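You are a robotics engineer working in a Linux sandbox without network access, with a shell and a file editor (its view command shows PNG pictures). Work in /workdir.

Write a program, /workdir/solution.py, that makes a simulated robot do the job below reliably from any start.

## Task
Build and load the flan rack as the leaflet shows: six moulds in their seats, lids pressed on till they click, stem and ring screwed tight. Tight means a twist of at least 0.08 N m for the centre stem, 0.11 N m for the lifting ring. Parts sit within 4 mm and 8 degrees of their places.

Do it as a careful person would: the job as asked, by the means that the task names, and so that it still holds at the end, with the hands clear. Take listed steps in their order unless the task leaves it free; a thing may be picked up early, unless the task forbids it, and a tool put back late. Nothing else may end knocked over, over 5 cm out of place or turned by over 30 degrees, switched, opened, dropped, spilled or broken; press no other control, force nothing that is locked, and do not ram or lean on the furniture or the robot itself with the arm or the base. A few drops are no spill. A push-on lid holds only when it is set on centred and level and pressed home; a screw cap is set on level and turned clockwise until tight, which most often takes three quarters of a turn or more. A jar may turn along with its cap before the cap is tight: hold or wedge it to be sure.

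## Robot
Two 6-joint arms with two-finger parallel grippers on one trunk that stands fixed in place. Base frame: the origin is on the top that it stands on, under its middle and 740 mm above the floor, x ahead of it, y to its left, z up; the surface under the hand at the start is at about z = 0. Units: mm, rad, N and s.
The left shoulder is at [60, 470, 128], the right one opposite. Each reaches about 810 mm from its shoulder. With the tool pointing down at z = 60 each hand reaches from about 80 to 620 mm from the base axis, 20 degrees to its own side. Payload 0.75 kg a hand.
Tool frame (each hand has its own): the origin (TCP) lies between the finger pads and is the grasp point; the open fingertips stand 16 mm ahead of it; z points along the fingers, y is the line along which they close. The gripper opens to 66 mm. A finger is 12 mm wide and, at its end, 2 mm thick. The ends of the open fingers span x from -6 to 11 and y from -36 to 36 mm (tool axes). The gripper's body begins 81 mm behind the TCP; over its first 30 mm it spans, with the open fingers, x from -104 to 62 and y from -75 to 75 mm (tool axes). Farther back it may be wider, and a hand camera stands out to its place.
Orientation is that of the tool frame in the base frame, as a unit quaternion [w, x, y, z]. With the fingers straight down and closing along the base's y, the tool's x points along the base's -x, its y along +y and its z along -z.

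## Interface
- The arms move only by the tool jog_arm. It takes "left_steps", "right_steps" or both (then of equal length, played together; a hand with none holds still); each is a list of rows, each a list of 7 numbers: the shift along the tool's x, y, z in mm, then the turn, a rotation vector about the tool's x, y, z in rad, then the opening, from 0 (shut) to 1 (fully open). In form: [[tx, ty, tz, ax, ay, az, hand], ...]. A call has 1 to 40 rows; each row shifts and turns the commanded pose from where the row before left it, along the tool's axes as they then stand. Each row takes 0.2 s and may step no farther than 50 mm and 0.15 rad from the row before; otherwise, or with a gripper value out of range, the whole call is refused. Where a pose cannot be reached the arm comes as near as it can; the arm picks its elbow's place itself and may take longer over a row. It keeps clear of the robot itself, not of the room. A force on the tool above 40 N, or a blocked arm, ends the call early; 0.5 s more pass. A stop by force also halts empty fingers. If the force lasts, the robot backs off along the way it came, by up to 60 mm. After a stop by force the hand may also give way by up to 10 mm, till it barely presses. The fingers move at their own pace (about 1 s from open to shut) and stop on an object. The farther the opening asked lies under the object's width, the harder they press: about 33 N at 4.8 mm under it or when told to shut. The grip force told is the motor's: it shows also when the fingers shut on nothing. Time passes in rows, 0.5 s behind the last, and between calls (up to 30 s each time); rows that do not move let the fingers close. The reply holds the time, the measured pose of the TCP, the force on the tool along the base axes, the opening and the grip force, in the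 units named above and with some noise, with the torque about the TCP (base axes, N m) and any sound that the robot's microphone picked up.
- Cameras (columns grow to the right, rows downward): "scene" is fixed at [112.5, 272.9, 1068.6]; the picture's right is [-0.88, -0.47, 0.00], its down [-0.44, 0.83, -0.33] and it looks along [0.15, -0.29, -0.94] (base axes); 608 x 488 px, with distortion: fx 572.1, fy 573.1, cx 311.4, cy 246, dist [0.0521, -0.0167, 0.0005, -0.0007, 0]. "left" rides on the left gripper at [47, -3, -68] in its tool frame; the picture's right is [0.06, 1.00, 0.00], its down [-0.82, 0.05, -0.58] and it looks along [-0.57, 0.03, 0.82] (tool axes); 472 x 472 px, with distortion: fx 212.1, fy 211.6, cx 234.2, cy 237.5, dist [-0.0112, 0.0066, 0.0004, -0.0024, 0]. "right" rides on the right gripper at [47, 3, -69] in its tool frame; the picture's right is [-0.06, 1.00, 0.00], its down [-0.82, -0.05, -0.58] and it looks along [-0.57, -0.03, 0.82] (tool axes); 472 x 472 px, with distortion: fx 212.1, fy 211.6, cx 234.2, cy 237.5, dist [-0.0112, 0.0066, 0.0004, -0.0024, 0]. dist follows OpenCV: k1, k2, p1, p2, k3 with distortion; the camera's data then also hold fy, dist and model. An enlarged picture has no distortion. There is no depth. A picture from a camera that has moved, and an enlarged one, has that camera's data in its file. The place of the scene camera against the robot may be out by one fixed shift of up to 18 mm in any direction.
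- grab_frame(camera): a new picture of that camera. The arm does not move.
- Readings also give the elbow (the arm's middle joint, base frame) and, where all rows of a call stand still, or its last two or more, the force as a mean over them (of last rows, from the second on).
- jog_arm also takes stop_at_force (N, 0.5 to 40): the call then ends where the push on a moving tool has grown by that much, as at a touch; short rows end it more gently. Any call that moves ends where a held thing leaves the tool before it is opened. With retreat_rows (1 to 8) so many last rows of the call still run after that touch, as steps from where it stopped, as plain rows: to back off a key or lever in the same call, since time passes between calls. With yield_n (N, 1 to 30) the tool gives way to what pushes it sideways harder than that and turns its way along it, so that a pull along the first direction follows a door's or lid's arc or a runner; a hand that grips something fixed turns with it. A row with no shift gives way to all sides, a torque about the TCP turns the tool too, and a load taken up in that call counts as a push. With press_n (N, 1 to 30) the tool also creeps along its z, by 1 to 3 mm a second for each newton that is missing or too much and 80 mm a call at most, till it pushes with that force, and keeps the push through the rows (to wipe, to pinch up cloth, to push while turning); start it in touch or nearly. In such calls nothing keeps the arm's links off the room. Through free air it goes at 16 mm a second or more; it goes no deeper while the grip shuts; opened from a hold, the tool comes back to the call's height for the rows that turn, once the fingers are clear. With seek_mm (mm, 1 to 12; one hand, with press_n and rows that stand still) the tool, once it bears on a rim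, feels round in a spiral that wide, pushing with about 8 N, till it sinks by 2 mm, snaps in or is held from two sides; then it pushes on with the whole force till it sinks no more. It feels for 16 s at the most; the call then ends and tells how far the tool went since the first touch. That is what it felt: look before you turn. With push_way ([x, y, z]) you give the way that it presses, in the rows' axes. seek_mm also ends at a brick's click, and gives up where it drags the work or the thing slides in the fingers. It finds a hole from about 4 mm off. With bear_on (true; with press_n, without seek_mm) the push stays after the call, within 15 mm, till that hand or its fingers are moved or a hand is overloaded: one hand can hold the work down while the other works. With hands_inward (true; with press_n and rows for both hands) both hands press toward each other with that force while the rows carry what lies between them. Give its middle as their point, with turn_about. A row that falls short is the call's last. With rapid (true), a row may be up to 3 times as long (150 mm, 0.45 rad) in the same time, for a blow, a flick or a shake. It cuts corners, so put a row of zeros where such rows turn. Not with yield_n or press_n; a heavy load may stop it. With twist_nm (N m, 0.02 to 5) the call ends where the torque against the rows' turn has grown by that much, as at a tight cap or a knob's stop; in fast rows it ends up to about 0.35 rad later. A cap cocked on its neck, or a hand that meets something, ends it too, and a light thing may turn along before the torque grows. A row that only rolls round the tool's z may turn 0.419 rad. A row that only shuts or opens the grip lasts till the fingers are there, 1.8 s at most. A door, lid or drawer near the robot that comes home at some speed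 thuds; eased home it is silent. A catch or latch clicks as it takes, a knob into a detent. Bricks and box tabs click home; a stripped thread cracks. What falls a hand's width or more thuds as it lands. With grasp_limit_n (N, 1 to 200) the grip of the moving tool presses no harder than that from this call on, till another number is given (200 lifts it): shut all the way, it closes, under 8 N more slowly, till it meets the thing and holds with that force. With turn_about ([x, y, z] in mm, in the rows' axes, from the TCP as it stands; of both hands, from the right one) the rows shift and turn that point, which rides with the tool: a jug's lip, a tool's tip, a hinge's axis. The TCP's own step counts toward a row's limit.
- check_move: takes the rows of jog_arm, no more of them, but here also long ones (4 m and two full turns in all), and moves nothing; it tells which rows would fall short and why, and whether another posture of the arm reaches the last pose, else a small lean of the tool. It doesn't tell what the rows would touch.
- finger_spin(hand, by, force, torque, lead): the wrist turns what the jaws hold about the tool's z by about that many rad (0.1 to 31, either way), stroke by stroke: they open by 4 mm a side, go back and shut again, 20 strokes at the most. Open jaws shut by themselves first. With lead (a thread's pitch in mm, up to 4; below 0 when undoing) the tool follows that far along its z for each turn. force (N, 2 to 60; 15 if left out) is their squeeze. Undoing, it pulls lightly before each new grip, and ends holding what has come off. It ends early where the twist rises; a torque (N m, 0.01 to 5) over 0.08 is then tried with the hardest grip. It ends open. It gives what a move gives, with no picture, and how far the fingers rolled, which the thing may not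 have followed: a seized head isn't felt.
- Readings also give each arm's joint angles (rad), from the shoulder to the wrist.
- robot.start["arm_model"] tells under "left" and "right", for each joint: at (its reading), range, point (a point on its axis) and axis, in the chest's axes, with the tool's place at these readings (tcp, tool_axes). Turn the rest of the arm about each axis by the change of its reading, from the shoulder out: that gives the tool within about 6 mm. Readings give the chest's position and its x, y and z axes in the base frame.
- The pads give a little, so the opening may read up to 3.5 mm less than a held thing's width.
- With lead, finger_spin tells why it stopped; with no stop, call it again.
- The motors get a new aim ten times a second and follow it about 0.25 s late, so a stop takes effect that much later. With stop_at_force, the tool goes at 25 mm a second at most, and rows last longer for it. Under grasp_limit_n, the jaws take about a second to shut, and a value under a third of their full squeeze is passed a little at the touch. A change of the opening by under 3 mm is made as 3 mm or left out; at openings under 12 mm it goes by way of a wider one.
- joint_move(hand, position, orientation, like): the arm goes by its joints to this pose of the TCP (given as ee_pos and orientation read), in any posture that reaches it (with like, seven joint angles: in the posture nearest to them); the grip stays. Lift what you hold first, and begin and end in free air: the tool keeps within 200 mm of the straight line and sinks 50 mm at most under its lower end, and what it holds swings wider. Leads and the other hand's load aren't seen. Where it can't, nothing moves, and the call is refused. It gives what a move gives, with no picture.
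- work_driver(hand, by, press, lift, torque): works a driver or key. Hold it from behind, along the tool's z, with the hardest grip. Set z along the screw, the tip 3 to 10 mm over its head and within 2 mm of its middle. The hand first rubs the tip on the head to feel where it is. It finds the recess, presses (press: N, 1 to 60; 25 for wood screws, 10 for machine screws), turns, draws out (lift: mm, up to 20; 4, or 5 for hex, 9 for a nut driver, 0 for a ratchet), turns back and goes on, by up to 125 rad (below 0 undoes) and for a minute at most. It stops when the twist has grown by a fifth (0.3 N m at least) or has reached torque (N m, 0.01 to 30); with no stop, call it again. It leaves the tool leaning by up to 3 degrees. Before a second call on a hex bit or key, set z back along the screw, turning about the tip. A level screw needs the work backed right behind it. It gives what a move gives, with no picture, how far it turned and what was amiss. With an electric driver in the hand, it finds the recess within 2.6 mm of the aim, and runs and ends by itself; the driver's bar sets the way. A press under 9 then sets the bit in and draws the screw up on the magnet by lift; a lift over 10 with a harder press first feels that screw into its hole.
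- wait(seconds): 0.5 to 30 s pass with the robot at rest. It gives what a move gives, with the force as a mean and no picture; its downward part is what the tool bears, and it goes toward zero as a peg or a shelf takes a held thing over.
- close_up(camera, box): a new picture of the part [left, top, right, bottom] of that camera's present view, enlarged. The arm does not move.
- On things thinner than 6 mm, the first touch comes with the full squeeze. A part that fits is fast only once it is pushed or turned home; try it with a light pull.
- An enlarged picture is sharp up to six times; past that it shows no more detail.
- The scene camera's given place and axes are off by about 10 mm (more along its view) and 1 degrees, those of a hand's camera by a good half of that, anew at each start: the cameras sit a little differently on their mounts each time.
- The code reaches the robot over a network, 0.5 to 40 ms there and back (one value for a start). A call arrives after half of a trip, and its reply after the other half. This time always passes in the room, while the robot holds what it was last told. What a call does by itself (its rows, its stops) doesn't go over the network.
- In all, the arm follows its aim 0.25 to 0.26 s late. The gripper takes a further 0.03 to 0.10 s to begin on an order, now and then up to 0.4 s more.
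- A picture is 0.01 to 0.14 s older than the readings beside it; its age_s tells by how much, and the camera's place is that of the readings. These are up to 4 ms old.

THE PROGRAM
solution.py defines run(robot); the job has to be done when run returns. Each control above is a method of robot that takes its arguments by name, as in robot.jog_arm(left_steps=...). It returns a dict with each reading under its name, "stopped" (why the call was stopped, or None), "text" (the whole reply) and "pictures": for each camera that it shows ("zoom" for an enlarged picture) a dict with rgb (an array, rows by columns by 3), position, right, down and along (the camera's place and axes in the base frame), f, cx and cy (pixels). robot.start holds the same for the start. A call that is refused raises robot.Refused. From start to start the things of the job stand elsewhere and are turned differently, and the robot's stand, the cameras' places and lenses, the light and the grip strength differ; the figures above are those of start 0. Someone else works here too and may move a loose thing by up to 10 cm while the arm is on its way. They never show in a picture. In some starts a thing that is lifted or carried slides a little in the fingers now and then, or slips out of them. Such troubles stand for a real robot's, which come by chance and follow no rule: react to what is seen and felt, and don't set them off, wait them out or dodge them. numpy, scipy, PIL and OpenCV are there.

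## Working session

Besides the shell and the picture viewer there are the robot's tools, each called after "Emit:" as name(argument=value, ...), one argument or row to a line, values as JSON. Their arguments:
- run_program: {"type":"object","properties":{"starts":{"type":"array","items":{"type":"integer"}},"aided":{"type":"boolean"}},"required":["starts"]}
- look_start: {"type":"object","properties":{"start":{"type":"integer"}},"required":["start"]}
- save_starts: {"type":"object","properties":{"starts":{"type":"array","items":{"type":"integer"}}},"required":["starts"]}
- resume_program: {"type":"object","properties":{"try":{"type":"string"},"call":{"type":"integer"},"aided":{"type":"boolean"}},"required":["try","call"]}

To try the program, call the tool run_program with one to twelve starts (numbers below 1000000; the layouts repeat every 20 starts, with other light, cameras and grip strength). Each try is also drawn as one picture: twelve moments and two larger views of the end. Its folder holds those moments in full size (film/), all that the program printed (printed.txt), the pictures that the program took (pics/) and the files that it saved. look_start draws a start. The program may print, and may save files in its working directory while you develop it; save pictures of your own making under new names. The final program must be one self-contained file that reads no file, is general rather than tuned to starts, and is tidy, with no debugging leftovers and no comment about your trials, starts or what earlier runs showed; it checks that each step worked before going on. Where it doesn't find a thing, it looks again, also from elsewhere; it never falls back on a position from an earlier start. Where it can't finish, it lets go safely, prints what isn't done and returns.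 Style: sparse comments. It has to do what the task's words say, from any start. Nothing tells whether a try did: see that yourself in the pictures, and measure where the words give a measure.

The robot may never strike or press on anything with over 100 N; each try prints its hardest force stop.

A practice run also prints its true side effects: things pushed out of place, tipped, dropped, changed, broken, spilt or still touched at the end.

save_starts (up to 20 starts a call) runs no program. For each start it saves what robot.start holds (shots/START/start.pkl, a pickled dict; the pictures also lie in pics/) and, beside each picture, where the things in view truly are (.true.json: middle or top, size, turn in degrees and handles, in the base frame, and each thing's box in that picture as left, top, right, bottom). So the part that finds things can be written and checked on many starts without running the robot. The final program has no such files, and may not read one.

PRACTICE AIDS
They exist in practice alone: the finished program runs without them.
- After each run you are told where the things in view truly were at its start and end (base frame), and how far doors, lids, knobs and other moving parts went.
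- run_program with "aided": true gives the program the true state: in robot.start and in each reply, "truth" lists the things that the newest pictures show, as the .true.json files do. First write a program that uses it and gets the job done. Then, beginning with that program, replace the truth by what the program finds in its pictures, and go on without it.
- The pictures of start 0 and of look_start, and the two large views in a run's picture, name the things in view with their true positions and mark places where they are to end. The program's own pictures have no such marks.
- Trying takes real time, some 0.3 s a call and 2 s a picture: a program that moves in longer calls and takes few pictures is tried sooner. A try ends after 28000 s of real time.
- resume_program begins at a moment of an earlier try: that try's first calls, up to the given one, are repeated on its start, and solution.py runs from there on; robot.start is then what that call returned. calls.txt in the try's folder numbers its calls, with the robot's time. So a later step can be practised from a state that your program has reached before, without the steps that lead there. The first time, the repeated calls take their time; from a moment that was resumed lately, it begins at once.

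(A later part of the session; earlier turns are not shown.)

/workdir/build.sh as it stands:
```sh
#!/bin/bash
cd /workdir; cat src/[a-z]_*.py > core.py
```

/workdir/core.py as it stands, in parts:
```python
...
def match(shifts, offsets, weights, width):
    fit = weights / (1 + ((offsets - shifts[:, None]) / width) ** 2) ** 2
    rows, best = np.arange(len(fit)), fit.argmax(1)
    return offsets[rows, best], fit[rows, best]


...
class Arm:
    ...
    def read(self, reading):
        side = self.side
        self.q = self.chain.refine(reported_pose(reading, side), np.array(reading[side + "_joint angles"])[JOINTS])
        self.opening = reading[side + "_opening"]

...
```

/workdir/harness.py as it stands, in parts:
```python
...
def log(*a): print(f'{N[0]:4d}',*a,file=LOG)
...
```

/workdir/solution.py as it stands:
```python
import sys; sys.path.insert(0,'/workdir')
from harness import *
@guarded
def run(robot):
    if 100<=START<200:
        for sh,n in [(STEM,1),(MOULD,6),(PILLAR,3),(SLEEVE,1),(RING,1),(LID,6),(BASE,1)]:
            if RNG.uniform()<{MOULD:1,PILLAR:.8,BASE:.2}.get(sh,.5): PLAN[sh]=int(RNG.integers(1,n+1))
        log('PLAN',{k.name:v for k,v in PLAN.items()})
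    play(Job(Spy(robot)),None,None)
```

```bash
cd /workdir; cat src/d_see.py src/e_find.py
```

```text
# ---------------------------------------------------------------- pictures

class View:
    """A picture, with the camera's pose in the frame in which things are sought."""

    def __init__(self, picture, pose=None):
        self.rgb = np.ascontiguousarray(picture["rgb"], np.uint8)
        self.size = np.array(self.rgb.shape[1::-1])
        self.f = np.array([picture["f"], picture.get("fy", picture["f"])], float)
        self.c = np.array([picture["cx"], picture["cy"]], float)
        self.dist = np.array(picture.get("dist", np.zeros(5)), float)
        axes = np.array([picture[k] for k in ("right", "down", "along")], float).T
        self.told = Pose(picture["position"], Rotation.from_matrix(axes).as_matrix())
        self.pose = pose or self.told
        self.blockers, self.field = [], None

    def warp(self, u):
        x, y = u[..., 0], u[..., 1]
        k1, k2, p1, p2, k3 = self.dist
        r = np.minimum(x * x + y * y, 4)
        return np.stack([x * k + 2 * p1 * x * y + p2 * (r + 2 * x * x),
                         y * k + p1 * (r + 2 * y * y) + 2 * p2 * x * y], -1)

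    def project(self, points):
        q = (points - self.pose.p) @ self.pose.R
        u = np.clip(q[..., :2] / np.maximum(q[..., 2:], 1e-3), -3, 3)
        return self.warp(u) * self.f + self.c

    def ray(self, pixels):
        warped = (np.asarray(pixels, float) - self.c) / self.f
        u = warped.copy()
        for _ in range(5):
            u += warped - self.warp(u)
        return unit(np.concatenate([u, np.ones_like(u[..., :1])], -1) @ self.pose.R.T)

    def at_height(self, pixels, z):
        ray = self.ray(pixels)
        return self.pose.p + ray * (z - self.pose.p[2]) / np.minimum(ray[..., 2:], -1e-3)

    def colours(self, points):
        return sample(self.rgb, self.project(points)[None])[0]

    def inside(self, pixels, margin=3):
        return ((pixels > margin) & (pixels < self.size - 1 - margin)).all(-1)

    def shows(self, points):
        seen = self.inside(self.project(points))
        for shape, pose in self.blockers:
            if seen.any():
                back = pose.inv
                seen[seen] = ~shape.hides(back(points[seen]), back(self.pose.p))
        return seen


def sample(image, pixels):
    x, y = (pixels[..., k].astype(np.float32) for k in range(2))
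    return cv2.remap(image, x, y, cv2.INTER_LINEAR, borderMode=cv2.BORDER_REPLICATE).astype(np.float32)


def outline(shape, pose, view, spacing):
    """The shape's visible edge points with their pixels, normals and pixel motion per pose change."""
    eye = pose.inv(view.pose.p)
    scale = view.f[0] / norm(eye - UP * shape.height / 2)
    pitch = max(spacing / scale, (shape.radius + shape.height / 2) / 30)
    points, tangents = shape.edges(eye, pitch)
    points, tangents = pose(points), tangents @ pose.R.T
    seen = view.shows(points)
    points, tangents = points[seen], tangents[seen]
    pixels = view.project(points)
    shift = np.stack([view.project(points + 0.01 * e) - pixels for e in np.eye(3)], -1) / 0.01
    along = unit(np.einsum("nij,nj->ni", shift, tangents))
    motion = np.concatenate([shift, np.cross((points - pose.p)[:, None], shift)], -1)
    return points, pixels, along[:, ::-1] * [1, -1], motion


def steps_across(view, pixels, normals, reach, colour=None, count=5):
    """The strongest colour steps across each edge point: their offsets and weights."""
    s = np.arange(-np.ceil(reach) - 3, np.ceil(reach) + 3.01, 0.5)
    line = pixels[:, None] + s[:, None] * normals[:, None]
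    along = normals[:, None, ::-1] * [1, -1]
    values = sum(sample(view.rgb, line + k * along) for k in (-2, -1, 0, 1, 2)) / 5
    values = cv2.GaussianBlur(values, (5, 1), 1.0)
    slope = norm(values[:, 3:] - values[:, :-3], axis=2)
    a, b, c = slope[:, 1:-3], slope[:, 2:-2], slope[:, 3:-1]
    offset = s[2:-5] + 0.75 + 0.25 * np.clip((a - c) / (a - 2 * b + c - 1e-6), -1, 1)
    weight = np.where((b > a) & (b >= c), b ** 2 / (b ** 2 + 10 ** 2) * (0.7 + 0.3 * b / (b + 40)), 0)
    if colour:
        tinted = colour(values)
        weight *= np.where(tinted[:, :-7] | tinted[:, 7:], 1, 0.2)
    best = np.argsort(-weight, axis=1)[:, :count]
    return np.take_along_axis(offset, best, 1), np.take_along_axis(weight, best, 1)


def match(shifts, offsets, weights, width):
    fit = weights / (1 + ((offsets - shifts[:, None]) / width) ** 2) ** 2
    rows, best = np.arange(len(fit)), fit.argmax(1)
    return offsets[rows, best], fit[rows, best]


def settle(x, slopes, offsets, weights, widths, stiffness, pull):
    for width in widths:
        goal, fit = match(slopes @ x, offsets, weights, width)
        gain = slopes.T * fit / (width ** 2 * 2)
        x = np.linalg.solve(gain @ slopes + stiffness, gain @ goal + pull)
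    return x


class Fit:
    def __init__(self, pose, score=0.0, count=0):
        self.pose, self.score, self.count = pose, score, count
        self.merit = score * count / (count + 30)


def doubt(pose, frame, spread):
    """The covariance of a pose that may slide along and turn about the axes of a frame."""
    lever = np.block([[frame.R, -skew(pose.p - frame.p) @ frame.R], [np.zeros((3, 3)), frame.R]])
    return lever * np.square(spread) @ lever.T


def fit_shape(shape, guess, views, spread, reaches, start=None):
    """Fits a shape's edges to pictures; spread is how far off the guess may be, in mm and rad."""
    spread = np.asarray(spread, float)
    stiffness = np.diag(spread ** -2.0) if spread.ndim == 1 else np.linalg.inv(spread)
    pose = start or guess
    for reach in reaches:
        rows = []
        for view in views:
            _, pixels, normals, motion = outline(shape, pose, view, 5)
            if len(pixels):
                offsets, weights = steps_across(view, pixels, normals, reach, shape.colour)
                rows.append((np.einsum("ni,nij->nj", normals, motion), offsets, weights))
        if sum(len(row[0]) for row in rows) < 12:
            return Fit(pose)
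        slopes, offsets, weights = (np.vstack(part) for part in zip(*rows))
        pull = stiffness @ guess.minus(pose)
        widths = [reach / 2, reach / 3, reach / 4, 0.8, 0.7, 0.7]
        starts = [np.zeros(6)]
        if reach > 2:
            blur = np.linalg.inv(slopes.T @ slopes / len(slopes) / (reach / 4) ** 2 + stiffness)
            trials = np.random.default_rng(0).standard_normal((200, 6)) @ np.linalg.cholesky(blur).T
            few = slice(None, None, 1 + len(slopes) // 150)
            miss = offsets[few] - (trials @ slopes[few].T)[..., None]
            merit = (weights[few] / (1 + (miss / (reach / 5)) ** 2)).max(2).sum(1)
            starts += list(trials[np.argsort(-merit)[:5]])
        ends = [settle(x, slopes, offsets, weights, widths[k > 0:], stiffness, pull) for k, x in enumerate(starts)]
        merits = [match(slopes @ x, offsets, weights, 1.2)[1].sum() - 0.5 * x @ stiffness @ x + pull @ x for x in ends]
        x = ends[int(np.argmax(merits))]
        pose = pose.moved(x)
    fit = match(slopes @ x, offsets, weights, 1.5)[1]
    return Fit(pose, fit.mean(), len(fit))


# ---------------------------------------------------------------- finding things

def quick_score(shape, pose, view):
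    _, pixels, normals, _ = outline(shape, pose, view, 7)
    if len(pixels) < 12:
        return 0.0
    return match(np.zeros(len(pixels)), *steps_across(view, pixels, normals, 3, shape.colour), 2.5)[1].mean()


def find_plates(view, height):
    """Poses of round blue plates at about that height, from their rims; the camera's pose may be rough."""
    blue = is_blue(cv2.GaussianBlur(np.float32(view.rgb), (0, 0), 1.0)).astype(np.uint8)
    for contour in cv2.findContours(blue, cv2.RETR_EXTERNAL, cv2.CHAIN_APPROX_NONE)[0]:
        if cv2.contourArea(contour) < 2500:
            continue
        pixels = contour[::2, 0].astype(float)
        rim = view.at_height(pixels, height)
        inward = unit(np.cross(UP, np.roll(rim, -4, 0) - np.roll(rim, 4, 0)))
        votes = rim + BASE.radius * inward
        free = view.inside(pixels) & (norm(rim - view.pose.p, axis=1) < 600)
        for _ in range(2):
            close = (norm(votes[:, None] - votes, axis=2) < 20) & free & free[:, None]
            chosen = close[close.sum(1).argmax()]
            if chosen.sum() < 30:
                break
            free &= ~chosen
            yield fit_rim(view, pixels[chosen], votes[chosen].mean(0))


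def find_racks(view, wanted):
    """Fits of the empty footed or upper rack, the best first."""
    found = []
    for plate in find_plates(view, 14):
        fits = {}
        for shape, top in DECK.items():
            guesses = [plate @ level(-top * UP, yaw) for yaw in np.arange(0, 120, 8) * DEG]
            guess = max(guesses, key=lambda pose: quick_score(shape, pose, view))
            fits[shape] = fit_shape(shape, guess, [view], [5, 5, 8, 0.06, 0.06, 0.08], (8, 5, 3, 2))
        pins = fits[BASE].pose(np.array([0 * UP, *PEGS]) + 26 * UP)
        bright = (view.colours(pins).min(1) > 100) & view.shows(pins)
        shape = BASE if fits[BASE].score + 0.03 * (bright.sum() - 1.5) > fits[UPPER].score else UPPER
        if shape is wanted and fits[shape].score > 0.33 and fits[shape].count > 150:
            found.append(fits[shape])
    return sorted(found, key=lambda fit: -fit.merit)


def fit_rim(view, pixels, centre):
    rays = view.ray(pixels)

    def misses(x):
        plate = Pose(centre).moved(np.r_[x, 0])
        eye, d = plate.inv(view.pose.p), rays @ plate.R
        return np.r_[norm(eye[:2] - d[:, :2] * eye[2] / d[:, 2:], axis=1) - BASE.radius, x[2] / 8, x[3:] / 0.05]

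    x = least_squares(misses, np.zeros(5), loss="cauchy", f_scale=2, x_scale=[1, 1, 1, 0.01, 0.01], max_nfev=20).x
    return Pose(centre).moved(np.r_[x, 0])


def edge_field(view):
    """Each pixel's edge direction as a double-angle vector, about as long for faint edges as for strong ones."""
    if view.field is None:
        smooth = cv2.GaussianBlur(np.float32(view.rgb), (0, 0), 0.9)
        gx, gy = (cv2.Sobel(smooth, -1, k, 1 - k, scale=1 / 8) for k in (1, 0))
        xx, xy, yy = (gx * gx).sum(2), (gx * gy).sum(2), (gy * gy).sum(2)
        view.field = cv2.GaussianBlur(np.dstack([xx - yy, 2 * xy]) / (xx + yy + 9)[..., None], (0, 0), 1.0)
        view.field[[0, -1]] = view.field[:, [0, -1]] = 0
    return view.field


def hunt(shape, views, centre, reach, rests, count, taken):
    """The likeliest free places within reach of centre for a shape in one of the rests (poses at the origin)."""
    tile = np.stack([*np.meshgrid(np.arange(-19.0, 20, 2), np.arange(-19.0, 20, 2)), np.zeros((20, 20))], -1).reshape(-1, 3)
    spans = [40 * (np.arange(n) - (n - 1) / 2) for n in np.ceil(np.broadcast_to(reach, 2) / 20)]
    found = []
    for x, y, rest in itertools.product(*spans, rests):
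        pose = rest + centre + [x, y, 0]
        total, weight = 0, 0
        for view in views:
            if not view.inside(view.project(shape.middle(pose)), -20):
                continue
            points, _, normals, _ = outline(shape, pose, view, 6)
            if len(points) < 8:
                continue
            few = slice(None, None, 1 + len(points) // 50)
            nx, ny = normals[few].T
            field = sample(edge_field(view), view.project(points[few] + tile[:, None]))
            rare = ((normals[few] @ normals[few].T) ** 8).sum(1) ** -0.6
            share = np.sqrt(len(points))
            total = total + share * (field[..., 0] * (nx * nx - ny * ny) + field[..., 1] * 2 * nx * ny) @ rare / rare.sum()
            weight += share
        if weight:
            found.append((total.max() / (weight + 8), pose + tile[total.argmax()]))
    kept = []
    for _, pose in sorted(found, key=lambda item: -item[0]):
        if len(kept) < count and not any(overlap(shape, pose, *part) for part in taken) and all(
                apart(pose.p, other.p) > shape.radius or pose.axis @ other.axis < 0.9 for other in kept):
            kept.append(pose)
    return kept


def colour_spots(shape, views, centre, reach, count):
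    """Places on the table where a small patch of the shape's colour stands alone."""
    xs, ys = (np.arange(c - r, c + r, 3.0) for c, r in zip(centre, np.broadcast_to(reach, 2)))
    grid = np.stack([*np.meshgrid(xs, ys), np.full((len(ys), len(xs)), centre[2] + 14.0)], -1)
    hits, looks = 0.0, 0.5
    for view in views:
        seen = view.shows(grid.reshape(-1, 3)).reshape(grid.shape[:2])
        hits = hits + seen * shape.colour(sample(view.rgb, view.project(grid)))
        looks = looks + seen
    share = (hits / looks).astype(np.float32)
    merit = cv2.GaussianBlur(share, (0, 0), 3) - 1.5 * cv2.GaussianBlur(share, (0, 0), 12)
    peaks = (merit == cv2.dilate(merit, np.ones((15, 15)))) & (merit > 0.02)
    return list(grid[peaks][np.argsort(-merit[peaks])[:count]] - 14 * UP)


def lying(shape, step, floors):
    """The ways in which the shape may lie when it has fallen over, with its middle over the origin."""
    tilt = {MOULD: 80, LID: 148, RING: 96}.get(shape, 90) * DEG
    turns = [rot(UP * yaw * DEG) @ rot([tilt, 0, 0]) for yaw in range(0, 360, step)]
    return [Pose([*(-R[:2, 2] * shape.height / 2), z - (shape.cloud @ R[2]).min()], R) for R in turns for z in floors]


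def overlap(shape, pose, other_shape, other_pose):
    """Whether two parts would stand in each other."""
    def spine(shape, pose):
        girth = shape.rings[:, 2].max()
        return pose(np.linspace(0.1, 0.9, 9)[:, None] * shape.height * UP), girth

    (a, ra), (b, rb) = spine(shape, pose), spine(other_shape, other_pose)
    return norm(a[:, None] - b, axis=2).min() < 0.75 * (ra + rb)


def detect(shape, views, centre, reach, count, taken, fallen):
    """Fits of the shape in a region, clear of the (shape, pose) pairs that are taken, the best first."""
    standing, guesses, spots = [Pose(), Pose(TRAY_TOP * UP)], [], []
    if shape in DECK:
        guesses = [fit.pose for view in views for fit in find_racks(view, shape)]
    elif shape in (RING, SLEEVE):
        spots = colour_spots(shape, views, centre, reach, 4)
    else:
        guesses = hunt(shape, views, centre, reach, standing, count + 12, taken)
        if fallen:
            for pose in guesses[:6] + hunt(shape, views, centre, reach, lying(shape, 15, [5]), 30, taken):
                if len(spots) < 14 and all(apart(shape.middle(pose), spot) > 15 for spot in spots):
                    spots.append(np.r_[shape.middle(pose)[:2], centre[2]])
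    for spot in spots:
        guesses += hunt(shape, views, spot, 20, lying(shape, 6, [0, TRAY_TOP]) + standing, 4, taken)
    fits = []
    for guess in guesses:
        tip = 0.03 if guess.tilt < 0.01 and shape in (PILLAR, STEM, SLEEVE) else 0.15
        spread = doubt(guess, Pose(shape.middle(guess)), [3, 3, 3, tip, tip, 0.15])
        fits.append(fit_shape(shape, guess, views, spread, (7, 4, 2)))
    kept = []
    for fit in sorted(fits, key=lambda fit: -fit.merit):
        if not any(overlap(shape, fit.pose, shape, other.pose) for other in kept):
            kept.append(fit)
    return kept[:count]
```

```bash
cd /workdir; cat src/h_cell.py src/i_eyes.py; cat sm.sh lg.sh ov.py tmp/lidstat.py
```

```text
# ---------------------------------------------------------------- the table

class Thing:
    """A part, placed relative to what carries it: the table (None), another thing or an arm."""

    def __init__(self, shape, pose):
        self.shape, self.carrier, self.local, self.home = shape, None, pose, pose

    @property
    def pose(self):
        return self.carrier.pose @ self.local if self.carrier else self.local

    @pose.setter
    def pose(self, pose):
        local = self.carrier.pose.inv @ pose if self.carrier else pose
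        self.local = Pose(local.p, rot(rotvec(local.R)))

    @property
    def cloud(self):
        return self.pose(self.shape.cloud)

    def hand_to(self, carrier):
        pose = self.pose
        self.carrier = carrier
        self.pose = pose


def block(xs, ys, zs):
    return np.array(list(itertools.product(xs, ys, zs)), float)


def solid(points):
    hull = ConvexHull(points)
    return points[hull.vertices], np.unique(hull.equations.round(2), axis=0)


def post(x, y, radius, height):
    return [radius * heading(a) + [x, y, z] for a in np.arange(0, TURN, 12 / radius) for z in np.arange(height, 0, -15)]


HAND = [solid(block((-24, 32), (-75, 75), (-110, -76))), solid(block((-40, 32), (-30, 30), (-240, -87))),
        solid(block((20, 63), (-12, 12), (-96, -70))),
        solid(np.array([(x, y, z) for x, z in ((-113, -99), (-98, -96), (-38, -116), (-38, -137), (-85, -142),
                                                 (-117, -120)) for y in (-25, 25)], float))]
FIXTURES = np.array(post(0, 0, 25, 460) + post(0, 0, 55, 40) + post(60, 470, 113, 75) + post(60, -470, 113, 75)
                    + post(60, 470, 58, 190) + post(60, -470, 58, 190))


class Table:
    """What stands where, and how a hand gets about without touching it."""

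    def __init__(self):
        self.things = []
        self.fixtures = FIXTURES

    def fence(self):
        """Keeps the hands off the leaflet and the bin, which stand just behind the parts."""
        back = max(thing.cloud[:, 0].max() for thing in self.things if thing.pose.p[1] > -230) + 14
        leaflet = [(back + 0.33 * z, y, z) for z in range(0, 300, 15) for y in range(-235, 236, 15)]
        bin_wall = [(back + x, y, z) for x, z in ((0, 35), (0, 65), (30, 75)) for y in range(250, 600, 15)]
        self.fixtures = np.vstack([FIXTURES, leaflet, bin_wall])

    def loose(self, shape):
        return [thing for thing in self.things if thing.shape is shape and not thing.carrier]

    def carried(self, support):
        return [thing for thing in self.things if thing.carrier is support]

    def gauge(self, arm, opening=None, ignore=(), floor=TRAY_TOP, load=True):
        """A function that tells how much room the forearm, the hand and its load would have at a pose."""
        cloud = np.vstack([self.fixtures] + [thing.cloud for thing in self.things
                                             if thing is not arm.held and thing not in ignore])
        solids = HAND + [solid(side) for side in Fingers(arm.opening if opening is None else opening).sides]
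        if arm.held and load:
            solids = solids + [solid(arm.held.local(arm.held.shape.cloud))]
        corners = np.vstack([points for points, _ in solids])
        boxes = [(points.min(0) - 30, points.max(0) + 30, faces) for points, faces in solids]
        tall = cloud[cloud[:, 2] > 110]

        def room(pose):
            wrist = pose(WRIST)
            forearm = arm.chain.elbow(wrist) - wrist
            along = ((tall - wrist) @ forearm / (forearm @ forearm)).clip(0, 1)
            gap = norm(tall - wrist - along[:, None] * forearm, axis=1).min() - 25
            gap = min(gap, 30, pose(corners)[:, 2].min() - floor)
            local = pose.inv(cloud[np.abs(cloud - pose.p).max(1) < 260])
            for low, high, faces in boxes:
                near = local[((local > low) & (local < high)).all(1)]
                if len(near):
                    gap = min(gap, (near @ faces[:, :3].T + faces[:, 3]).max(1).min())
            return gap

        return room

    def travel(self, arm, goal):
        """Goes to a pose by the lowest and straightest way that has room."""
        room, start = self.gauge(arm), arm.pose
        ends = [(start.p, room(start)), (goal.p, room(goal))]
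        aside = np.cross(UP, heading(bearing(goal.p - start.p)))
        low = max(start.p[2], goal.p[2])
        routes = [[goal]]
        for height, detour in sorted(itertools.product((0, 25, 50, 80, 110, 150), (0, -70, 70, -140, 140)),
                                     key=lambda option: option[0] + abs(option[1])):
            route = [pose + (low + height - pose.p[2]) * UP for pose in (start, goal)]
            if detour:
                half = rot(rotvec(goal.R @ start.R.T) / 2) @ start.R
                route.insert(1, Pose((route[0].p + route[1].p) / 2 + detour * aside, half))
            route = [pose for pose in route if min(norm(pose.p - start.p), norm(pose.p - goal.p)) > 1]
            routes.append([within_reach(arm, pose) for pose in route] + [goal])
        best, spare = None, -12 if ends[0][1] > 0 else -np.inf
        for route in routes:
            way = arm.plan(route)
            if way is None:
                continue
            least = 0
            for a, b in zip([arm.q] + way, way):
                for pose in (arm.chain.true(q)[0] for q in np.linspace(a, b, 4)[1:]):
                    need = min(18, *(gap - 1.5 + 0.25 * norm(pose.p - p) for p, gap in ends))
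                    least = min(least, room(pose) - need)
                if least <= spare:
                    break
            if least > spare:
                best, spare = way, least
            if spare == 0:
                break
        arm.move(best)

    def shade(self, view, *but):
        """The same view, knowing what the other things hide."""
        view = copy.copy(view)
        view.blockers = view.blockers + [(thing.shape, thing.pose) for thing in self.things if thing not in but and any(
            thing.cloud[:, 2].max() > other.pose.p[2] + 6 and apart(thing.pose.p, other.pose.p) < 150 for other in but)]
        return view


def within_reach(arm, pose):
    """The pose, leaned away from the shoulder as far as it takes to reach it."""
    axis = np.cross(heading(bearing(pose.p - arm.chain.shoulder)), UP)
    for lean in np.arange(0, 45, 4) * DEG:
        leaned = Pose(pose.p, rot(axis * lean) @ pose.R)
        if arm.chain.reach(leaned) is not None:
            return leaned
    return pose


def effort(arm, *poses):
    """A cost for working at these poses: turning the wrist far, a stretched or twisted arm, or a way that failed."""
    angles = [arm.chain.reach(pose) for pose in poses]
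    if any(q is None for q in angles):
        return np.inf
    q, spare = angles[0], min(map(arm.chain.spare, angles))
    failed = sum(np.exp(-norm(q - setback) ** 2 / 0.35) for setback in arm.setbacks)
    return 1.2 * abs(q[5] - arm.q[5]) + 300 * max(0.4 - spare, 0) ** 2 + 2 * abs(q[3]) + 10 * failed


# ---------------------------------------------------------------- keeping track of things

# For each part: the height at which the pads take it, its width there, and the opening to come with.
GRIPS = {BASE: (23.5, 5.6, 24), UPPER: (12.5, 22, 34), MOULD: (34, 52, 66), LID: (16, 14, 36),
         PILLAR: (57, 14, 36), STEM: (60, 14, 34), SLEEVE: (24, 19, 38), RING: (4, 22, 56)}
# Places of the tool (x, y, lean) from which each arm's side of the table is searched.
SURVEY = {"left": ((120, 220, 0), (240, 170, 0), (380, 210, 8), (380, 420, 8), (230, 400, 0)),
          "right": ((110, -190, 0), (250, -170, 0), (350, -130, 22), (370, -360, 22), (240, -390, 0))}
STOCK = {"left": {MOULD: 6, PILLAR: 3}, "right": {UPPER: 1, LID: 6, STEM: 1, SLEEVE: 1, RING: 1}}


def crowding(gap):
    return 0.1 * (18 - min(gap, 18)) ** 2


def tipping(thing, angle):
    """How far a thing may be tilted from what is believed: a slender one that stands, hardly at all."""
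    return 0.025 if thing.shape in (PILLAR, STEM, BASE) and thing.pose.tilt < 0.1 else angle


class Watcher(Table):
    def __init__(self):
        super().__init__()
        self.base = self.upper = None
        self.scenery = {}

    @property
    def tier(self):
        return self.upper or self.base

    @property
    def covered(self):
        """Whether the upper rack lies loose on the footed one and hides it."""
        return any(apart(rack.pose.p, self.base.pose.p) < 40 for rack in self.loose(UPPER))

    @property
    def parts(self):
        """The shapes and poses of all but the rack's tiers, on which something may have fallen."""
        return [(thing.shape, thing.pose) for thing in self.things if thing not in (self.base, self.upper)]

    def refit(self, thing, view, spread, least=0.25):
        """Updates a standing thing from a picture; gives the fit's merit, or 0 if it isn't there."""
        shape, guess, view = thing.shape, thing.pose, self.shade(view, thing)
        cover = doubt(guess, Pose(shape.middle(guess)), spread)
        reach = np.clip(2 * max(spread[:3]) * view.f[0] / norm(shape.middle(guess) - view.pose.p), 8, 36)
        reaches = np.geomspace(reach, 2, 4 + (reach > 16))
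        fit = fit_shape(shape, guess, [view], cover, reaches)
        if fit.score < 0.36:
            starts = np.random.default_rng(0).multivariate_normal(np.zeros(6), cover, 8)
            fit = max([fit] + [fit_shape(shape, guess, [view], cover, reaches, guess.moved(x)) for x in starts],
                      key=lambda fit: fit.merit)
        log_fit(thing, fit, view)
        if fit.score < least or fit.count < 25:
            return 0
        thing.pose = fit.pose
        return fit.merit

    def refit_held(self, arm):
        """Updates how the held part sits in the fingers; False if it isn't seen there."""
        thing = arm.held
        shape, guess, view = thing.shape, thing.pose, self.shade(arm.look(thing.cloud), thing)
        pads = arm.pose @ Pose(PAD)
        firm = doubt(guess, pads, [1, 0.3, 1, 0.01, 0.025, 0.02])
        slid = doubt(guess, pads, [4, 0.5, 5, 0.02, 0.15, 0.05]) + doubt(guess, guess, [0, 0, 0, 0, 0, 0.2])
        fits = [fit_shape(shape, guess, [view], firm, (6, 3, 2)), fit_shape(shape, guess, [view], slid, (24, 12, 6, 3, 2))]
        if max(fit.score for fit in fits) < 0.36:
            starts = np.random.default_rng(0).multivariate_normal(np.zeros(6), 2 * slid, 24)
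            fits += [fit_shape(shape, guess, [view], 4 * slid, (24, 12, 6, 3, 2), guess.moved(x)) for x in starts]
        fit = max(fits, key=lambda fit: fit.score * fit.count * (1.12 if fit is fits[0] else 1))
        log_held(arm, fit, view)
        if fit.score > 0.22:
            thing.pose = fit.pose
        return fit.score > 0.22

    @staticmethod
    def holds(arm, thing):
        return abs(arm.opening - GRIPS[thing.shape][1] + 1.5) < 4

    def check_held(self, arm):
        if not self.holds(arm, arm.held) or not self.refit_held(arm):
            raise Trouble(f"the {arm.held.shape.name} slipped")

    def move_rack(self, pose):
        """Puts the whole rack, level, where its top tier has that pose."""
        top = self.upper.local if self.upper else Pose()
        self.base.pose = level(pose.p - top.p, pose.yaw - top.yaw)

    def sees_rack(self, view, slack=2.5):
        """Updates the whole rack from a picture of its top tier."""
        self.base.pose = self.base.pose + (0.5 - self.base.pose.p[2]) * UP
        tier, local = self.tier, self.tier.local
        if not self.refit(tier, view, [slack, slack, 0.7, 0.002, 0.002, slack / 100]):
            return False
        pose, tier.local = tier.pose, local
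        self.move_rack(pose)
        return True

    def centre_mould(self, mould, view):
        """Measures where, within the play of its seat, a mould stands."""
        if self.refit(mould, view, [1.2, 1.2, 0.2, 0.002, 0.002, 0.01], 0.3):
            mould.local = level([*mould.local.p[:2], DECK[mould.carrier.shape] + MOULD_FOOT], mould.local.yaw)

    def check_rack(self, view):
        if not self.sees_rack(view):
            raise Trouble("the rack is not where it was")

    def find_rack(self, arm):
        """Looks at the rack from above, and for it if it has been moved."""
        tier, was, deck = self.tier, self.tier.pose, DECK[self.tier.shape]

        def likeness(pose):
            self.move_rack(pose)
            return quick_score(tier.shape, pose, self.shade(view, tier))

        for turn in (0, 1, -1):
            view = self.inspect(arm, tier, turn)
            if self.sees_rack(view):
                return view
            view = arm.look()
            poses = [level([*plate.p[:2], was.p[2]], was.yaw + yaw) for plate in find_plates(view, was.p[2] + deck)
                     if apart(plate.p, was.p) < 125 for yaw in np.arange(-56, 60, 8) * DEG]
            if poses:
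                self.move_rack(max(poses, key=likeness))
                if self.sees_rack(view, 5):
                    return self.inspect(arm, tier, turn)
            self.move_rack(was)
        raise Trouble("the rack is not to be seen")

    def inspect(self, arm, thing, turn=0.0):
        """A picture of a thing from above, out of the way of everything."""
        target, room = thing.shape.middle(thing.pose), self.gauge(arm)
        out = bearing(target - arm.chain.shoulder) + turn
        height = max(180, target[2] + 130)

        def spot(yaw, lean):
            poses = (arm.viewpoint(target, out + yaw * DEG, lean * DEG, distance, (0 if arm.held else 10) * DEG)
                     for distance in range(170, 500, 15))
            return next((pose for pose in poses if pose.p[2] > height), Pose())

        def cost(way):
            pose = spot(*way)
            if not 70 < pose.p[0] < 380:
                return np.inf
            return effort(arm, pose) + crowding(room(pose) - 8) + 0.04 * abs(way[0]) + 0.2 * abs(way[1] - 8)

        self.travel(arm, spot(*min(itertools.product((0, -30, 30, -70, 70, -110, 110), (8, -8, 16, 24, 34, 44)), key=cost)))
        return arm.look(thing.cloud)

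    def forget(self, thing):
        """Marks a part as one to be looked for; the footed rack is looked for near where it was last."""
        if thing is self.base:
            thing.carrier, thing.local = None, level(thing.pose.p * [1, 1, 0], thing.pose.yaw)
        else:
            self.things.remove(thing)

    def missing(self, arm, shape):
        return STOCK[arm.side][shape] - sum(thing.shape is shape for thing in self.things)

    def scan(self, arm, shift=(0, 0, 0), yaw=0):
        """Pictures of this arm's side of the table."""
        views = []
        arm.grip = FULL_OPENING
        for x, y, lean in SURVEY[arm.side]:
            self.travel(arm, within_reach(arm, Pose([x, y, 215], pointing(yaw * DEG, lean * DEG)) + shift))
            views += [arm.zoom(box) for box in ((0, 0, 256, 256), (215, 0, 471, 256))]
        return views

    def stands(self, thing, views, if_hidden=True):
        """Whether pictures bear out where a thing is thought to be."""
        tip = tipping(thing, 0.05)
        fit = fit_shape(thing.shape, thing.pose, [self.shade(view, thing) for view in views], [2, 2, 2, tip, tip, 0.05], (6, 3, 2))
        log("stands", thing.shape.name, thing.pose.p, round(fit.score, 2), fit.count)
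        return if_hidden if fit.count < 40 else fit.score > 0.27

    def survey(self, arm, views=()):
        """Finds those loose parts of this arm's side that are missing or no longer where they were."""
        stock, views = STOCK[arm.side], list(views)
        centre = np.array([300, np.sign(arm.chain.shoulder[1]) * 250, 0])
        for shift, yaw in (((0, 0, 0), 0), ((-25, 70, 0), 30), ((-25, -70, 0), -30)):
            views += self.scan(arm, shift, yaw)
            self.things = [thing for thing in self.things
                           if thing.carrier or thing.shape not in stock or self.stands(thing, views)]
            fallen = yaw < 0 or arm.side in self.scenery
            for shape in stock:
                if self.missing(arm, shape):
                    fits = detect(shape, views, centre, (280, 300), self.missing(arm, shape) + 5, self.parts, fallen)
                    if arm.side in self.scenery:
                        deck = self.tier.pose((DECK[self.tier.shape] - 3) * UP)
                        fits += detect(shape, [self.shade(view, self.tier) for view in views], deck, 80, 3, self.parts, fallen)
                    for fit in sorted(fits, key=lambda fit: -fit.merit):
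                        with contextlib.suppress(Unreachable):
                            self.confirm(arm, Thing(shape, fit.pose), fit)
            if not any(self.missing(arm, shape) for shape in stock):
                self.scenery.setdefault(arm.side, (views, [(thing.shape, thing.pose) for thing in self.things]))
                return
        raise Trouble("not to be found: " + ", ".join(shape.name for shape in stock if self.missing(arm, shape)))

    def is_scenery(self, arm, thing, score):
        """Whether the first pictures showed the same edges, in a place where no part stood."""
        views, parts = self.scenery.get(arm.side, ([], []))
        return (not any(overlap(thing.shape, thing.pose, *part) for part in parts)
                and fit_shape(thing.shape, thing.pose, views, [1.5, 1.5, 1.5, 0.02, 0.02, 0.02], (3, 2)).score > 0.7 * score)

    def confirm(self, arm, thing, fit):
        """Adds a find to the things if a close look bears it out, and in doubt a second from another side."""
        def free():
            floor = DECK[BASE] if apart(thing.pose.p, self.base.pose.p) < BASE.radius else 0
            return (thing.shape is UPPER or thing.cloud[:, 2].min() > floor - 9) and not any(
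                overlap(thing.shape, thing.pose, *part) for part in self.parts)

        if fit.merit > 0.12 and self.missing(arm, thing.shape) and free() and not self.is_scenery(arm, thing, fit.score):
            log("find", thing.shape.name, thing.pose.p, round(thing.pose.tilt / DEG), round(fit.merit, 2), fit.count)
            tip = tipping(thing, 0.18)
            merit = self.refit(thing, self.inspect(arm, thing), [5, 5, 3, tip, tip, 0.15], 0.3)
            if 0 < merit < 0.46:
                merit = self.refit(thing, self.inspect(arm, thing, np.sign(thing.pose.p[1])), [2, 2, 2, tip, tip, 0.1], 0.33)
            if merit and free():
                self.things.append(thing)

    def audit(self, arm):
        """Sees whether all that stands on the top tier is still in its place, and forgets what isn't."""
        tops = [(self.carried(thing) or [thing])[0] for thing in self.carried(self.tier) if thing.shape in (MOULD, PILLAR)]
        for turn in (0, 1.3, -1.3):
            view = self.inspect(arm, self.tier, turn) if turn else self.find_rack(arm)
            self.check_rack(view)
            tops = [thing for thing in tops if not self.stands(thing, [view], False)]
            if not tops:
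                return True
        for thing in tops:
            self.forget(thing)
        return False
#!/bin/bash
for d in runs/$1; do echo "== $d"; grep -E "${2:-CHECK|JIGGLE|STUCK|SLID|Trouble|Error|stopped|crack|thud|TROUBLE|WEAK}" $d/log.txt | grep -Ev 'raise|except' | sed -E 's/([a-z ]*WEAK [0-9./]*) .*/\1/; s/(WEAK 0)\.([0-9]{2})/\1,\2/; s/([0-9]\.[0-9])[0-9]+/\1/g; s/\[ +/[/g; s/ +/ /g; s/CHECKPOINT ([a-z0-9]*) t=/<\1>/; s/> jog_arm.*(heard|stopped)/\1/; s/stopped in row.*torque grew.*/twist/; s/^ ?([0-9]+) (seated|offset|heard: snap)/\2/; s/seated //; s/refit //' | cut -c1-120 | tr '\n' ';' | sed 's/heard: snap;/!/g'; echo; done
#!/bin/bash
# run from to [grep -v pattern]
awk -v a=$2 -v b=$3 '$1+0>=a && $1+0<=b' runs/$1/log.txt | grep -Ev "${4:-zzzz}" | sed -E 's/ trail .*//; s/\[ +/[/g; s/ +/ /g; s/footed rack/base/' | cut -c1-${W:-170}
import sys,glob,numpy as np
from PIL import Image
from viz import grid
d='runs/'+sys.argv[1]
fs=[f for n in sys.argv[2:] for f in sorted(glob.glob(f'{d}/ov/{n if "_" in n else n.zfill(4)}*'))]
grid([np.array(Image.open(f).convert('RGB').resize((470,470))) for f in fs],'tmp/m1.png',min(len(fs),3))
import sys,re,glob
for d in sorted(glob.glob('runs/'+sys.argv[1]+'*')):
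    print('==',d);cur=None;out=[]
    for l in open(d+'/log.txt'):
        w=l.split()
        if len(w)<2: continue
        if w[1]=='held': cur=w[2]
        if cur!=sys.argv[2]: continue
        l=re.sub(r'\[ +','[',l);l=re.sub(' +',' ',l)
        if w[1]=='yaw': out.append('\n %s y%s'%(w[0],w[2][:3]))
        if w[1]=='offset': out.append('o'+w[2]+re.search(r'\[.*?\]',l).group(0))
        if w[1]=='sink': out.append(w[3])
        if w[1]=='STUCK': out.append('STUCK'+re.search(r'\[.*?\]',l).group(0)+'\n    ')
        if 'heard: snap' in l: out.append('SNAP')
        if w[1]=='seated': out.append('seated'+re.search(r'\[.*?\]',l).group(0))
    print(' '.join(out)[:int(sys.argv[3]) if len(sys.argv)>3 else 1500])
```

```bash
cd /workdir; cat > final.py <<'E'
"""core.py without the log lines -> solution.py"""
import re,sys
L=[l for l in open('core.py') if not re.match(r'\s*log(_fit|_held)?\(',l)]
open(sys.argv[1] if len(sys.argv)>1 else 'solution.py','w').write(''.join(L))
E
./build.sh; python3 final.py tmp/fin.py; python3 -c "import ast;ast.parse(open('tmp/fin.py').read())"; grep -n "log" tmp/fin.py; python3 tmp/lidstat.py 030_start219 lid 5000; python3 tmp/lidstat.py 030_start216 lid 5000
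```

```text
== runs/030_start219

 316 y0.0 o1[0.1 -0.2 8.7] 4.4 1.0 SNAP seated[-0.7 -0.0 0.4] 
 344 y59. o1[0.1 0.6 8.0] 3.7 0.8 SNAP seated[-0.2 -0.2 0.2] 
 372 y345 o3[-0.7 -0.2 8.1] 4.3 1.4 1.4 1.2 SNAP seated[0.8 0.1 0.1] 
 764 y180 o3[-0.1 -0.1 10.4] 5.0 4.9 4.6 STUCK[0.7 -1.3 4.6]
     o4[-0.2 0.4 7.1] 4.4 4.2 3.2 3.2 3.0 STUCK[-1.2 0.8 3.0]
     o2[0.5 0.9 7.4] 4.9 5.0 4.7 STUCK[0.4 -0.0 4.7]
     o2[-0.8 -1.3 9.2] 4.3 3.7 0.7 SNAP seated[-0.6 -1.0 0.3] 
 828 y75. o1[-0.0 0.1 11.2] 1.9 1.6 1.5 1.5 STUCK[0.4 0.4 0.9]
     o2[-0.1 -1.0 6.1] 3.7 1.1 SNAP seated[-0.6 -0.3 0.2] 
 879 y225 o4[-0.7 0.6 11.2] 4.0 3.8 3.8 3.5 STUCK[0.2 0.1 3.5]
     o0[0.1 -0.9 8.9] 4.5 4.3 4.0 STUCK[-0.1 1.1 4.0]
     SNAP o1[0.9 -2.1 8.6] 4.0 3.9 3.8 STUCK[1.0 -2.2 3.8]
     o2[1.9 0.3 5.9] 4.4 4.1 4.1 STUCK[2.2 0.4 4.1]
     o1[-1.4 -0.8 5.5] 2.8 -0.6 STUCK[-1.8 1.6 -0.8]
     o4[-0.8 -3.1 10.9] 4.2 4.1 4.1 3.9 STUCK[0.3 -3.4 3.9]
     o0[-1.2 -1.1 8.0] 2.2 -0.9 STUCK[-0.2 -0.0 -1.4]
     o1[-0.3 1.1 5.6] -0.4 STUCK[-0.9 2.0 -0.4]
     o2[1.5 -1.3 11.2] 4.1 3.9 3.8 3.8 STUCK[2.4 -1.7 3.8]
     o3[0.8 1.3 10.0] 3.4 3.2 2.7 -0.3 STUCK[-1.7 2.6 -0.5]
     o2[2.6 1.0 6.9] 4.1 4.1 4.0 STUCK[3.6 0.8 4.0]
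     o3[0.7 0.5 7.4] 2.8 2.5 -0.5 STUCK[-1.6 2.5 -1.4]
     
 1063 y119 o6[0.2 0.5 12.8] 4.3 -0.2 STUCK[0.9 0.1 -1.0]
     o3[-0.4 -0.6 9.7] 0.5 STUCK[-1.1 1.1 -0.2]
     o3[0.2 -2.4 8.2] 2.6 -0.2 STUCK[1.1 -1.0 -0.7]
     o3[-0.7 -1.9 10.1] 1.7 -0.3 STUCK[-0.5 0.7 -0.1]
     o1[-0.1 0.8 11.1] 5.6 0.6 STUCK[-0.1 1.4 -0.8]
     o0[1.1 -0.6 9.7] 2.1 -0.1 STUCK[0.8 0.4 -0.9]
     o1[-1.9 -1.7 9.4] 0.1 STUCK[-0.2 0.8 -0.7]
     o1[0.2 0.4 7.9] 3.6 0.3 STUCK[0.4 1.1 -0.6]
     o0[-2.0 1.3 10.2] 3.0 -0.0 STUCK[-0.6 1.1 -0.6]
     o0[0.8 -0.6 8.5] 1.5 -0.2 STUCK[1.9 -0.8 -0.8]
     o5[-1.1 -1.9 7.1] 0.2 STUCK[-0.5 1.0 -0.4]
     o2[1.6 -0.6 10.8] 0.3 STUCK[1.1 1.3 -0.0]
     36.1 36.3 36.2 
 1318 y225 o2[-0.1 -0.0 10.6] 3.5 2.4 -0.6 STUCK[-2.8 1.6 -2.9]
     o4[1.8 -0.2 7.6] 4.5 4.3 4.3 STUCK[1.9 -0.4 4.3]
     o1[0.4 0.2 5.5] 3.4 -0.0 STUCK[-1.4 1.1 -1.1]
     o3[1.0 -0.6 8.6] 2.7 2.3 -0.5 STUCK[-1.3 -0.3 -0.5]
     o3[1.5 1.0 9.5] 4.3 4.3 4.1 STUCK[2.0 0.7 4.1]
     o4[0.0 -1.6 7.7] 3.2 2.6 0.2 STUCK[-0.9 0.2 -1.4]
     o0[1.0 0.1 6.6] 3.8 2.7 -0.4 STUCK[-1.6 1.3 -0.5]
     o3[1.7 -2.4 10.2] 4.3 4.2 4.2 STUCK[1.9 -2.5 4.2]
     o3[0.3 -2.1 10.9] 3.6 3.2 0.5 STUCK[-0.7 0.5 -0.7]
     o2[0.9 0.7 8.0] 3.0 2.5 2.4 -0.5
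== runs/030_start216

 309 y45. o1[-0.5 -0.5 9.1] 1.1 SNAP seated[-0.9 -0.1 0.2] 
 336 y45. o1[-0.4 0.2 9.2] 3.7 0.6 SNAP seated[-0.3 -2.2 0.1] 
 362 y29. o1[0.6 -0.2 9.1] 3.8 3.2 3.3 3.0 STUCK[0.0 -0.2 2.4]
     o2[0.1 0.8 6.6] 4.3 4.1 0.1 SNAP seated[-2.2 0.2 0.3] 
 891 y14. o4[0.7 -0.3 10.6] 3.0 2.5 1.1 SNAP seated[-0.7 0.4 0.2] 
 924 y90. o3[0.6 0.0 8.0] 3.1 2.4 2.4 2.3 SNAP seated[2.7 -1.3 0.2] 
 954 y135 o2[0.3 0.3 11.1] 4.3 4.0 3.8 3.3 STUCK[0.7 -0.5 3.3]
     o5[-1.3 0.3 8.5] 3.7 3.5 3.0 STUCK[-2.5 0.9 3.0]
     o0[0.1 -1.0 9.9] 9.8 9.9 9.5 STUCK[-1.3 -0.8 9.5]
     o2[0.1 1.1 10.5] 11.0 10.9 10.7 STUCK[-0.3 1.1 10.7]
     o4[1.3 -1.4 9.9] 10.6 10.3 10.1 STUCK[0.6 -1.8 10.1]
     o4[1.3 1.1 10.9] 11.0 10.8 10.9 STUCK[0.4 0.6 10.9]
     o6[-0.4 0.5 8.0] 8.7 8.7 8.7 STUCK[-0.9 0.8 8.7]
     o0[1.6 -0.1 8.7] 9.3 9.3 9.3 STUCK[0.9 -0.1 9.3]
     o6[-0.1 -2.0 6.1] 5.5 5.2 4.7 STUCK[-1.8 -1.9 4.7]
     o2[-0.7 -0.3 8.9] 9.2 9.1 8.8 STUCK[-2.2 -0.1 8.8]
     o1[1.0 2.5 9.3] 10.4 10.1 10.1 STUCK[0.5 2.6 10.1]
     o0[2.8 -0.2 10.4] 10.7 10.7 10.7 STUCK[2.2 -0.1 10.7]
     
 1091 y0.0 o3[0.4 -0.4 9.7] 4.7 1.5 1.5 1.3 1.2 SNAP seated[0.8 -1.3 0.2]
```

```bash
cd /workdir; W=210 ./lg.sh 030_start219 828 905
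```

```text
 828 held lid 0.57/189 pad [3.3 0.9 9.4] axis [-12.8 0.1] moved [0.5 0.9 0.1] [0.0 -0.4 -0.2] open 12.6
 828 yaw 75.0 26.60181064995581
 829 travel right [185.1 -51.1 188.5] t167.1 y-134 miss [6.9 -1.5 -0.6] room 16 t=1363
 830 held lid 0.60/189 pad [3.4 0.9 9.3] axis [-12.7 0.2] moved [0.0 -0.1 -0.0] [0.1 -0.1 -0.4] open 12.6
 831 refit upper rack 0.50/122 [216.0 3.2 84.4] t0.0 y61 moved [-0.3 0.2 -0.1] [-0.0 -0.0 -0.2]
 831 refit mould 0.54/115 [193.7 -37.5 89.5] t0.0 y16 moved [0.7 0.6 0.0] [-0.0 0.0 0.0]
 832 lower right [185.3 -50.2 174.5] miss [5.7 -0.9 1.4] [-0.3 -1.2 -1.6]
 833 held lid 0.56/187 pad [3.3 1.0 9.4] axis [-12.7 0.5] moved [-0.1 0.0 0.1] [0.2 0.0 -0.3] open 12.6
 834 refit upper rack 0.49/116 [216.0 3.2 84.4] t0.0 y61 moved [0.0 -0.1 -0.1] [-0.0 -0.0 0.1]
 834 refit mould 0.53/116 [193.7 -37.6 89.4] t0.0 y16 moved [-0.1 0.0 0.0] [-0.0 0.0 0.0]
 835 lower right [192.1 -37.7 158.9] miss [1.9 -1.3 4.2] [0.2 -0.6 -0.3]
 836 lower right [192.1 -37.7 158.9] miss [-0.1 -0.1 2.7] [0.4 0.0 0.2]
 836 offset 1 [-0.0 0.1 11.2] [0.0 0.0 0.0]
 837 sink 11.2 1.9 9.0 0
 838 sink 1.9 1.6 7 0
 839 sink 1.6 1.5 2.5 3
 840 sink 1.5 1.5 2.5 6
 841 press 3 [192.9 -37.4 141.6] [-1.7, -4.1, 15.2]
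 842 press 6 [192.9 -37.4 141.5] [-2.7, -7.1, 17.5]
 843 press 9 [192.8 -37.2 141.5] [0.2, -0.6, 23.6]
 844 press 12 [192.8 -37.2 141.3] [-0.1, -0.8, 27.5]
 845 press 15 [192.7 -37.3 141.2] [-0.7, -1.3, 30.2]
 846 press 18 [192.6 -37.4 141.2] [-1.6, -2.1, 30.3]
 847 press 21 [192.6 -37.4 141.1] [-3.2, -6.6, 32.2]
 848 press 24 [192.6 -37.4 141.1] [-0.6, -1.8, 36.2]
 848 STUCK lid [0.4 0.4 0.9]
 850 lift right [0.0 0.0 22.9] miss [0.7 -0.6 0.9]
 851 held lid 0.57/160 pad [3.3 0.9 9.2] axis [-11.8 -0.9] moved [-0.3 0.3 -0.1] [-2.0 -0.9 -2.9] open 12.6
 852 refit upper rack 0.51/100 [216.2 3.3 84.4] t0.0 y61 moved [0.2 0.2 -0.1] [-0.0 -0.0 -0.1]
 852 refit mould WEAK 0.09/64 [193.4 -36.9 89.4] t0.0 y16 moved [-0.5 0.5 -0.0] [-0.0 -0.0 0.0]
 853 lower right [192.0 -38.8 158.8] miss [0.2 0.1 -6.3] [-0.8 0.3 0.1]
 854 lower right [192.0 -38.8 158.8] miss [0.4 -0.4 -4.9] [-0.6 0.3 0.0]
 855 lower right [192.0 -38.8 158.8] miss [0.6 0.1 -2.4] [-0.1 0.1 -0.0]
 855 offset 2 [-0.1 -1.0 6.1] [-0.7 -0.9 0.0]
 856 sink 6.1 3.7 4.6 0
 857 sink 3.7 1.1 2.5 3
 858 press 3 [192.6 -39.2 141.0] [0.9, 4.6, 5.9]
 859 press 6 [192.7 -39.4 141.0] [1.9, 5.9, 8.6]
 860 press 9 [192.7 -39.6 140.9] [2.4, 5.4, 10.4]
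 861 press 12 [192.3 -39.8 140.8] [-0.5, 0.0, 9.0]
 862 press 15 [192.1 -39.9 140.7] [-0.4, 0.3, 14.2]
 863 press 18 [192.1 -39.9 140.6] [-0.7, -1.5, 16.1]
 864 press 21 [192.1 -39.9 140.5] [-1.3, -1.6, 19.4]
 865 press 24 [192.2 -39.9 140.5] [0.1, -1.5, 21.2]
 866 press 27 [192.1 -39.8 140.4] [0.1, 0.3, 24.8]
 867 > jog_arm {} [196.9, -26.7, 149.4] [-1.9, -4.0, 27.9] [1.06, -0.31, -0.06] 12.6 heard: snap
 867 press 30 [192.2 -39.6 140.2] [-1.9, -4.0, 27.9]
 870 lift right [2.5 1.9 29.8] miss [2.0 0.8 5.8]
 871 refit upper rack 0.51/113 [216.2 3.4 84.2] t0.0 y61 moved [-0.0 0.1 -0.3] [0.0 -0.0 0.1]
 871 refit lid 0.67/140 [193.4 -37.9 124.5] t0.5 y91 moved [-0.5 -0.5 0.2] [-0.1 -0.5 0.0]
 871 seated lid [-0.6 -0.3 0.2] 0.5138593370338287
 872 travel right [394.5 -403.3 81.5] t153.9 y85 miss [3.0 -1.9 -1.4] room 29 t=1413
 873 refit lid 0.59/254 [394.8 -395.6 6.6] t16.0 y0 moved [0.1 0.8 -4.6] [0.6 0.6 0.1]
 874 lower right [394.9 -402.7 55.9] miss [0.1 5.8 4.1] [0.5 -0.5 0.1]
 875 refit lid 0.63/250 [396.2 -397.5 8.9] t15.0 y0 moved [1.4 -1.9 2.4] [-1.0 -0.6 -0.1]
 876 lower right [396.0 -404.2 34.4] miss [0.8 0.0 -0.9] [0.4 0.0 -0.1]
 878 lift right [0.0 0.0 34.0] miss [1.3 -2.4 -0.4]
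 879 held lid 0.56/187 pad [2.5 0.9 8.3] axis [-13.0 -0.0] moved [0.6 0.9 -0.1] [-0.1 -0.4 -0.1] open 12.6
 879 yaw 225.0 31.043086027741282
 880 travel right [276.9 5.1 187.0] t166.9 y120 miss [9.3 -4.0 -2.6] room 27 t=1426
 881 held lid 0.56/188 pad [2.7 0.9 8.2] axis [-12.8 -0.0] moved [0.1 0.0 -0.1] [-0.4 -0.2 -1.4] open 12.6
 882 refit upper rack 0.51/263 [216.1 3.5 85.0] t0.0 y61 moved [-0.1 0.2 0.5] [0.0 0.0 -0.0]
 882 refit mould 0.49/125 [262.4 3.4 90.0] t0.0 y120 moved [-0.0 -0.7 0.0] [0.0 0.0 -0.0]
 883 lower right [276.7 4.6 173.8] miss [10.8 -4.7 -9.2] [-1.4 -0.1 -1.5]
 884 held lid 0.54/188 pad [2.6 0.9 8.2] axis [-12.8 -0.1] moved [-0.0 0.0 0.0] [-0.3 -0.0 -0.7] open 12.6
 885 refit upper rack 0.53/230 [216.1 3.4 85.0] t0.0 y61 moved [-0.0 -0.1 0.5] [-0.0 -0.0 0.0]
 885 refit mould 0.56/101 [262.5 3.3 90.0] t0.0 y120 moved [0.1 -0.0 0.0] [0.0 0.0 -0.0]
 886 lower right [262.9 4.3 158.3] miss [-0.2 -1.2 2.3] [0.1 -0.2 -0.1]
 887 lower right [262.9 4.3 158.3] miss [-0.7 -0.7 2.9] [0.3 -0.1 0.1]
 888 lower right [262.9 4.3 158.3] miss [-0.1 0.6 4.7] [0.7 -0.3 0.2]
 889 lower right [262.9 4.3 158.3] miss [0.3 -0.8 4.1] [0.4 -0.1 0.0]
 890 lower right [262.9 4.3 158.3] miss [-0.1 -1.0 2.7] [0.2 0.0 -0.0]
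 890 offset 4 [-0.7 0.6 11.2] [0.0 0.0 0.0]
 891 sink 11.2 4.0 9.0 0
 892 sink 4.0 3.8 7 0
 893 sink 3.8 3.8 2.5 3
 894 sink 3.8 3.5 2.5 6
 894 STUCK lid [0.2 0.1 3.5]
 896 lift right [0.0 0.0 20.3] miss [-0.2 -0.1 -3.5]
 897 held lid SLID 0.55/191 pad [2.7 0.9 8.0] axis [-13.7 -1.1] moved [0.3 0.3 -0.2] [0.2 0.9 5.0] open 12.6
 898 refit upper rack 0.50/254 [216.1 3.3 84.7] t0.0 y61 moved [-0.0 -0.1 0.2] [-0.0 0.0 0.1]
 898 refit mould 0.45/136 [262.3 3.5 89.7] t0.0 y120 moved [-0.2 0.4 -0.0] [0.0 0.0 0.0]
 899 lower right [262.9 4.9 157.9] miss [0.2 0.1 0.4] [0.3 -0.1 -0.1]
 899 offset 0 [0.1 -0.9 8.9] [0.1 -0.5 0.0]
 900 sink 8.9 4.5 7.4 0
 901 sink 4.5 4.3 2.5 3
 902 sink 4.3 4.0 2.5 6
 902 STUCK lid [-0.1 1.1 4.0]
 903 > jog_arm {} [266.5, 17.2, 150.2] [1.6, 2.5, 1.1] [0.0, -0.06, -0.03] 12.6 heard: snap
 904 lift right [0.0 0.0 24.4] miss [0.5 0.3 3.8]
 905 held lid 0.54/188 pad [2.7 0.9 8.1] axis [-13.7 -1.1] moved [-0.0 -0.0 0.1] [-0.2 -0.0 -0.9] open 12.6
```

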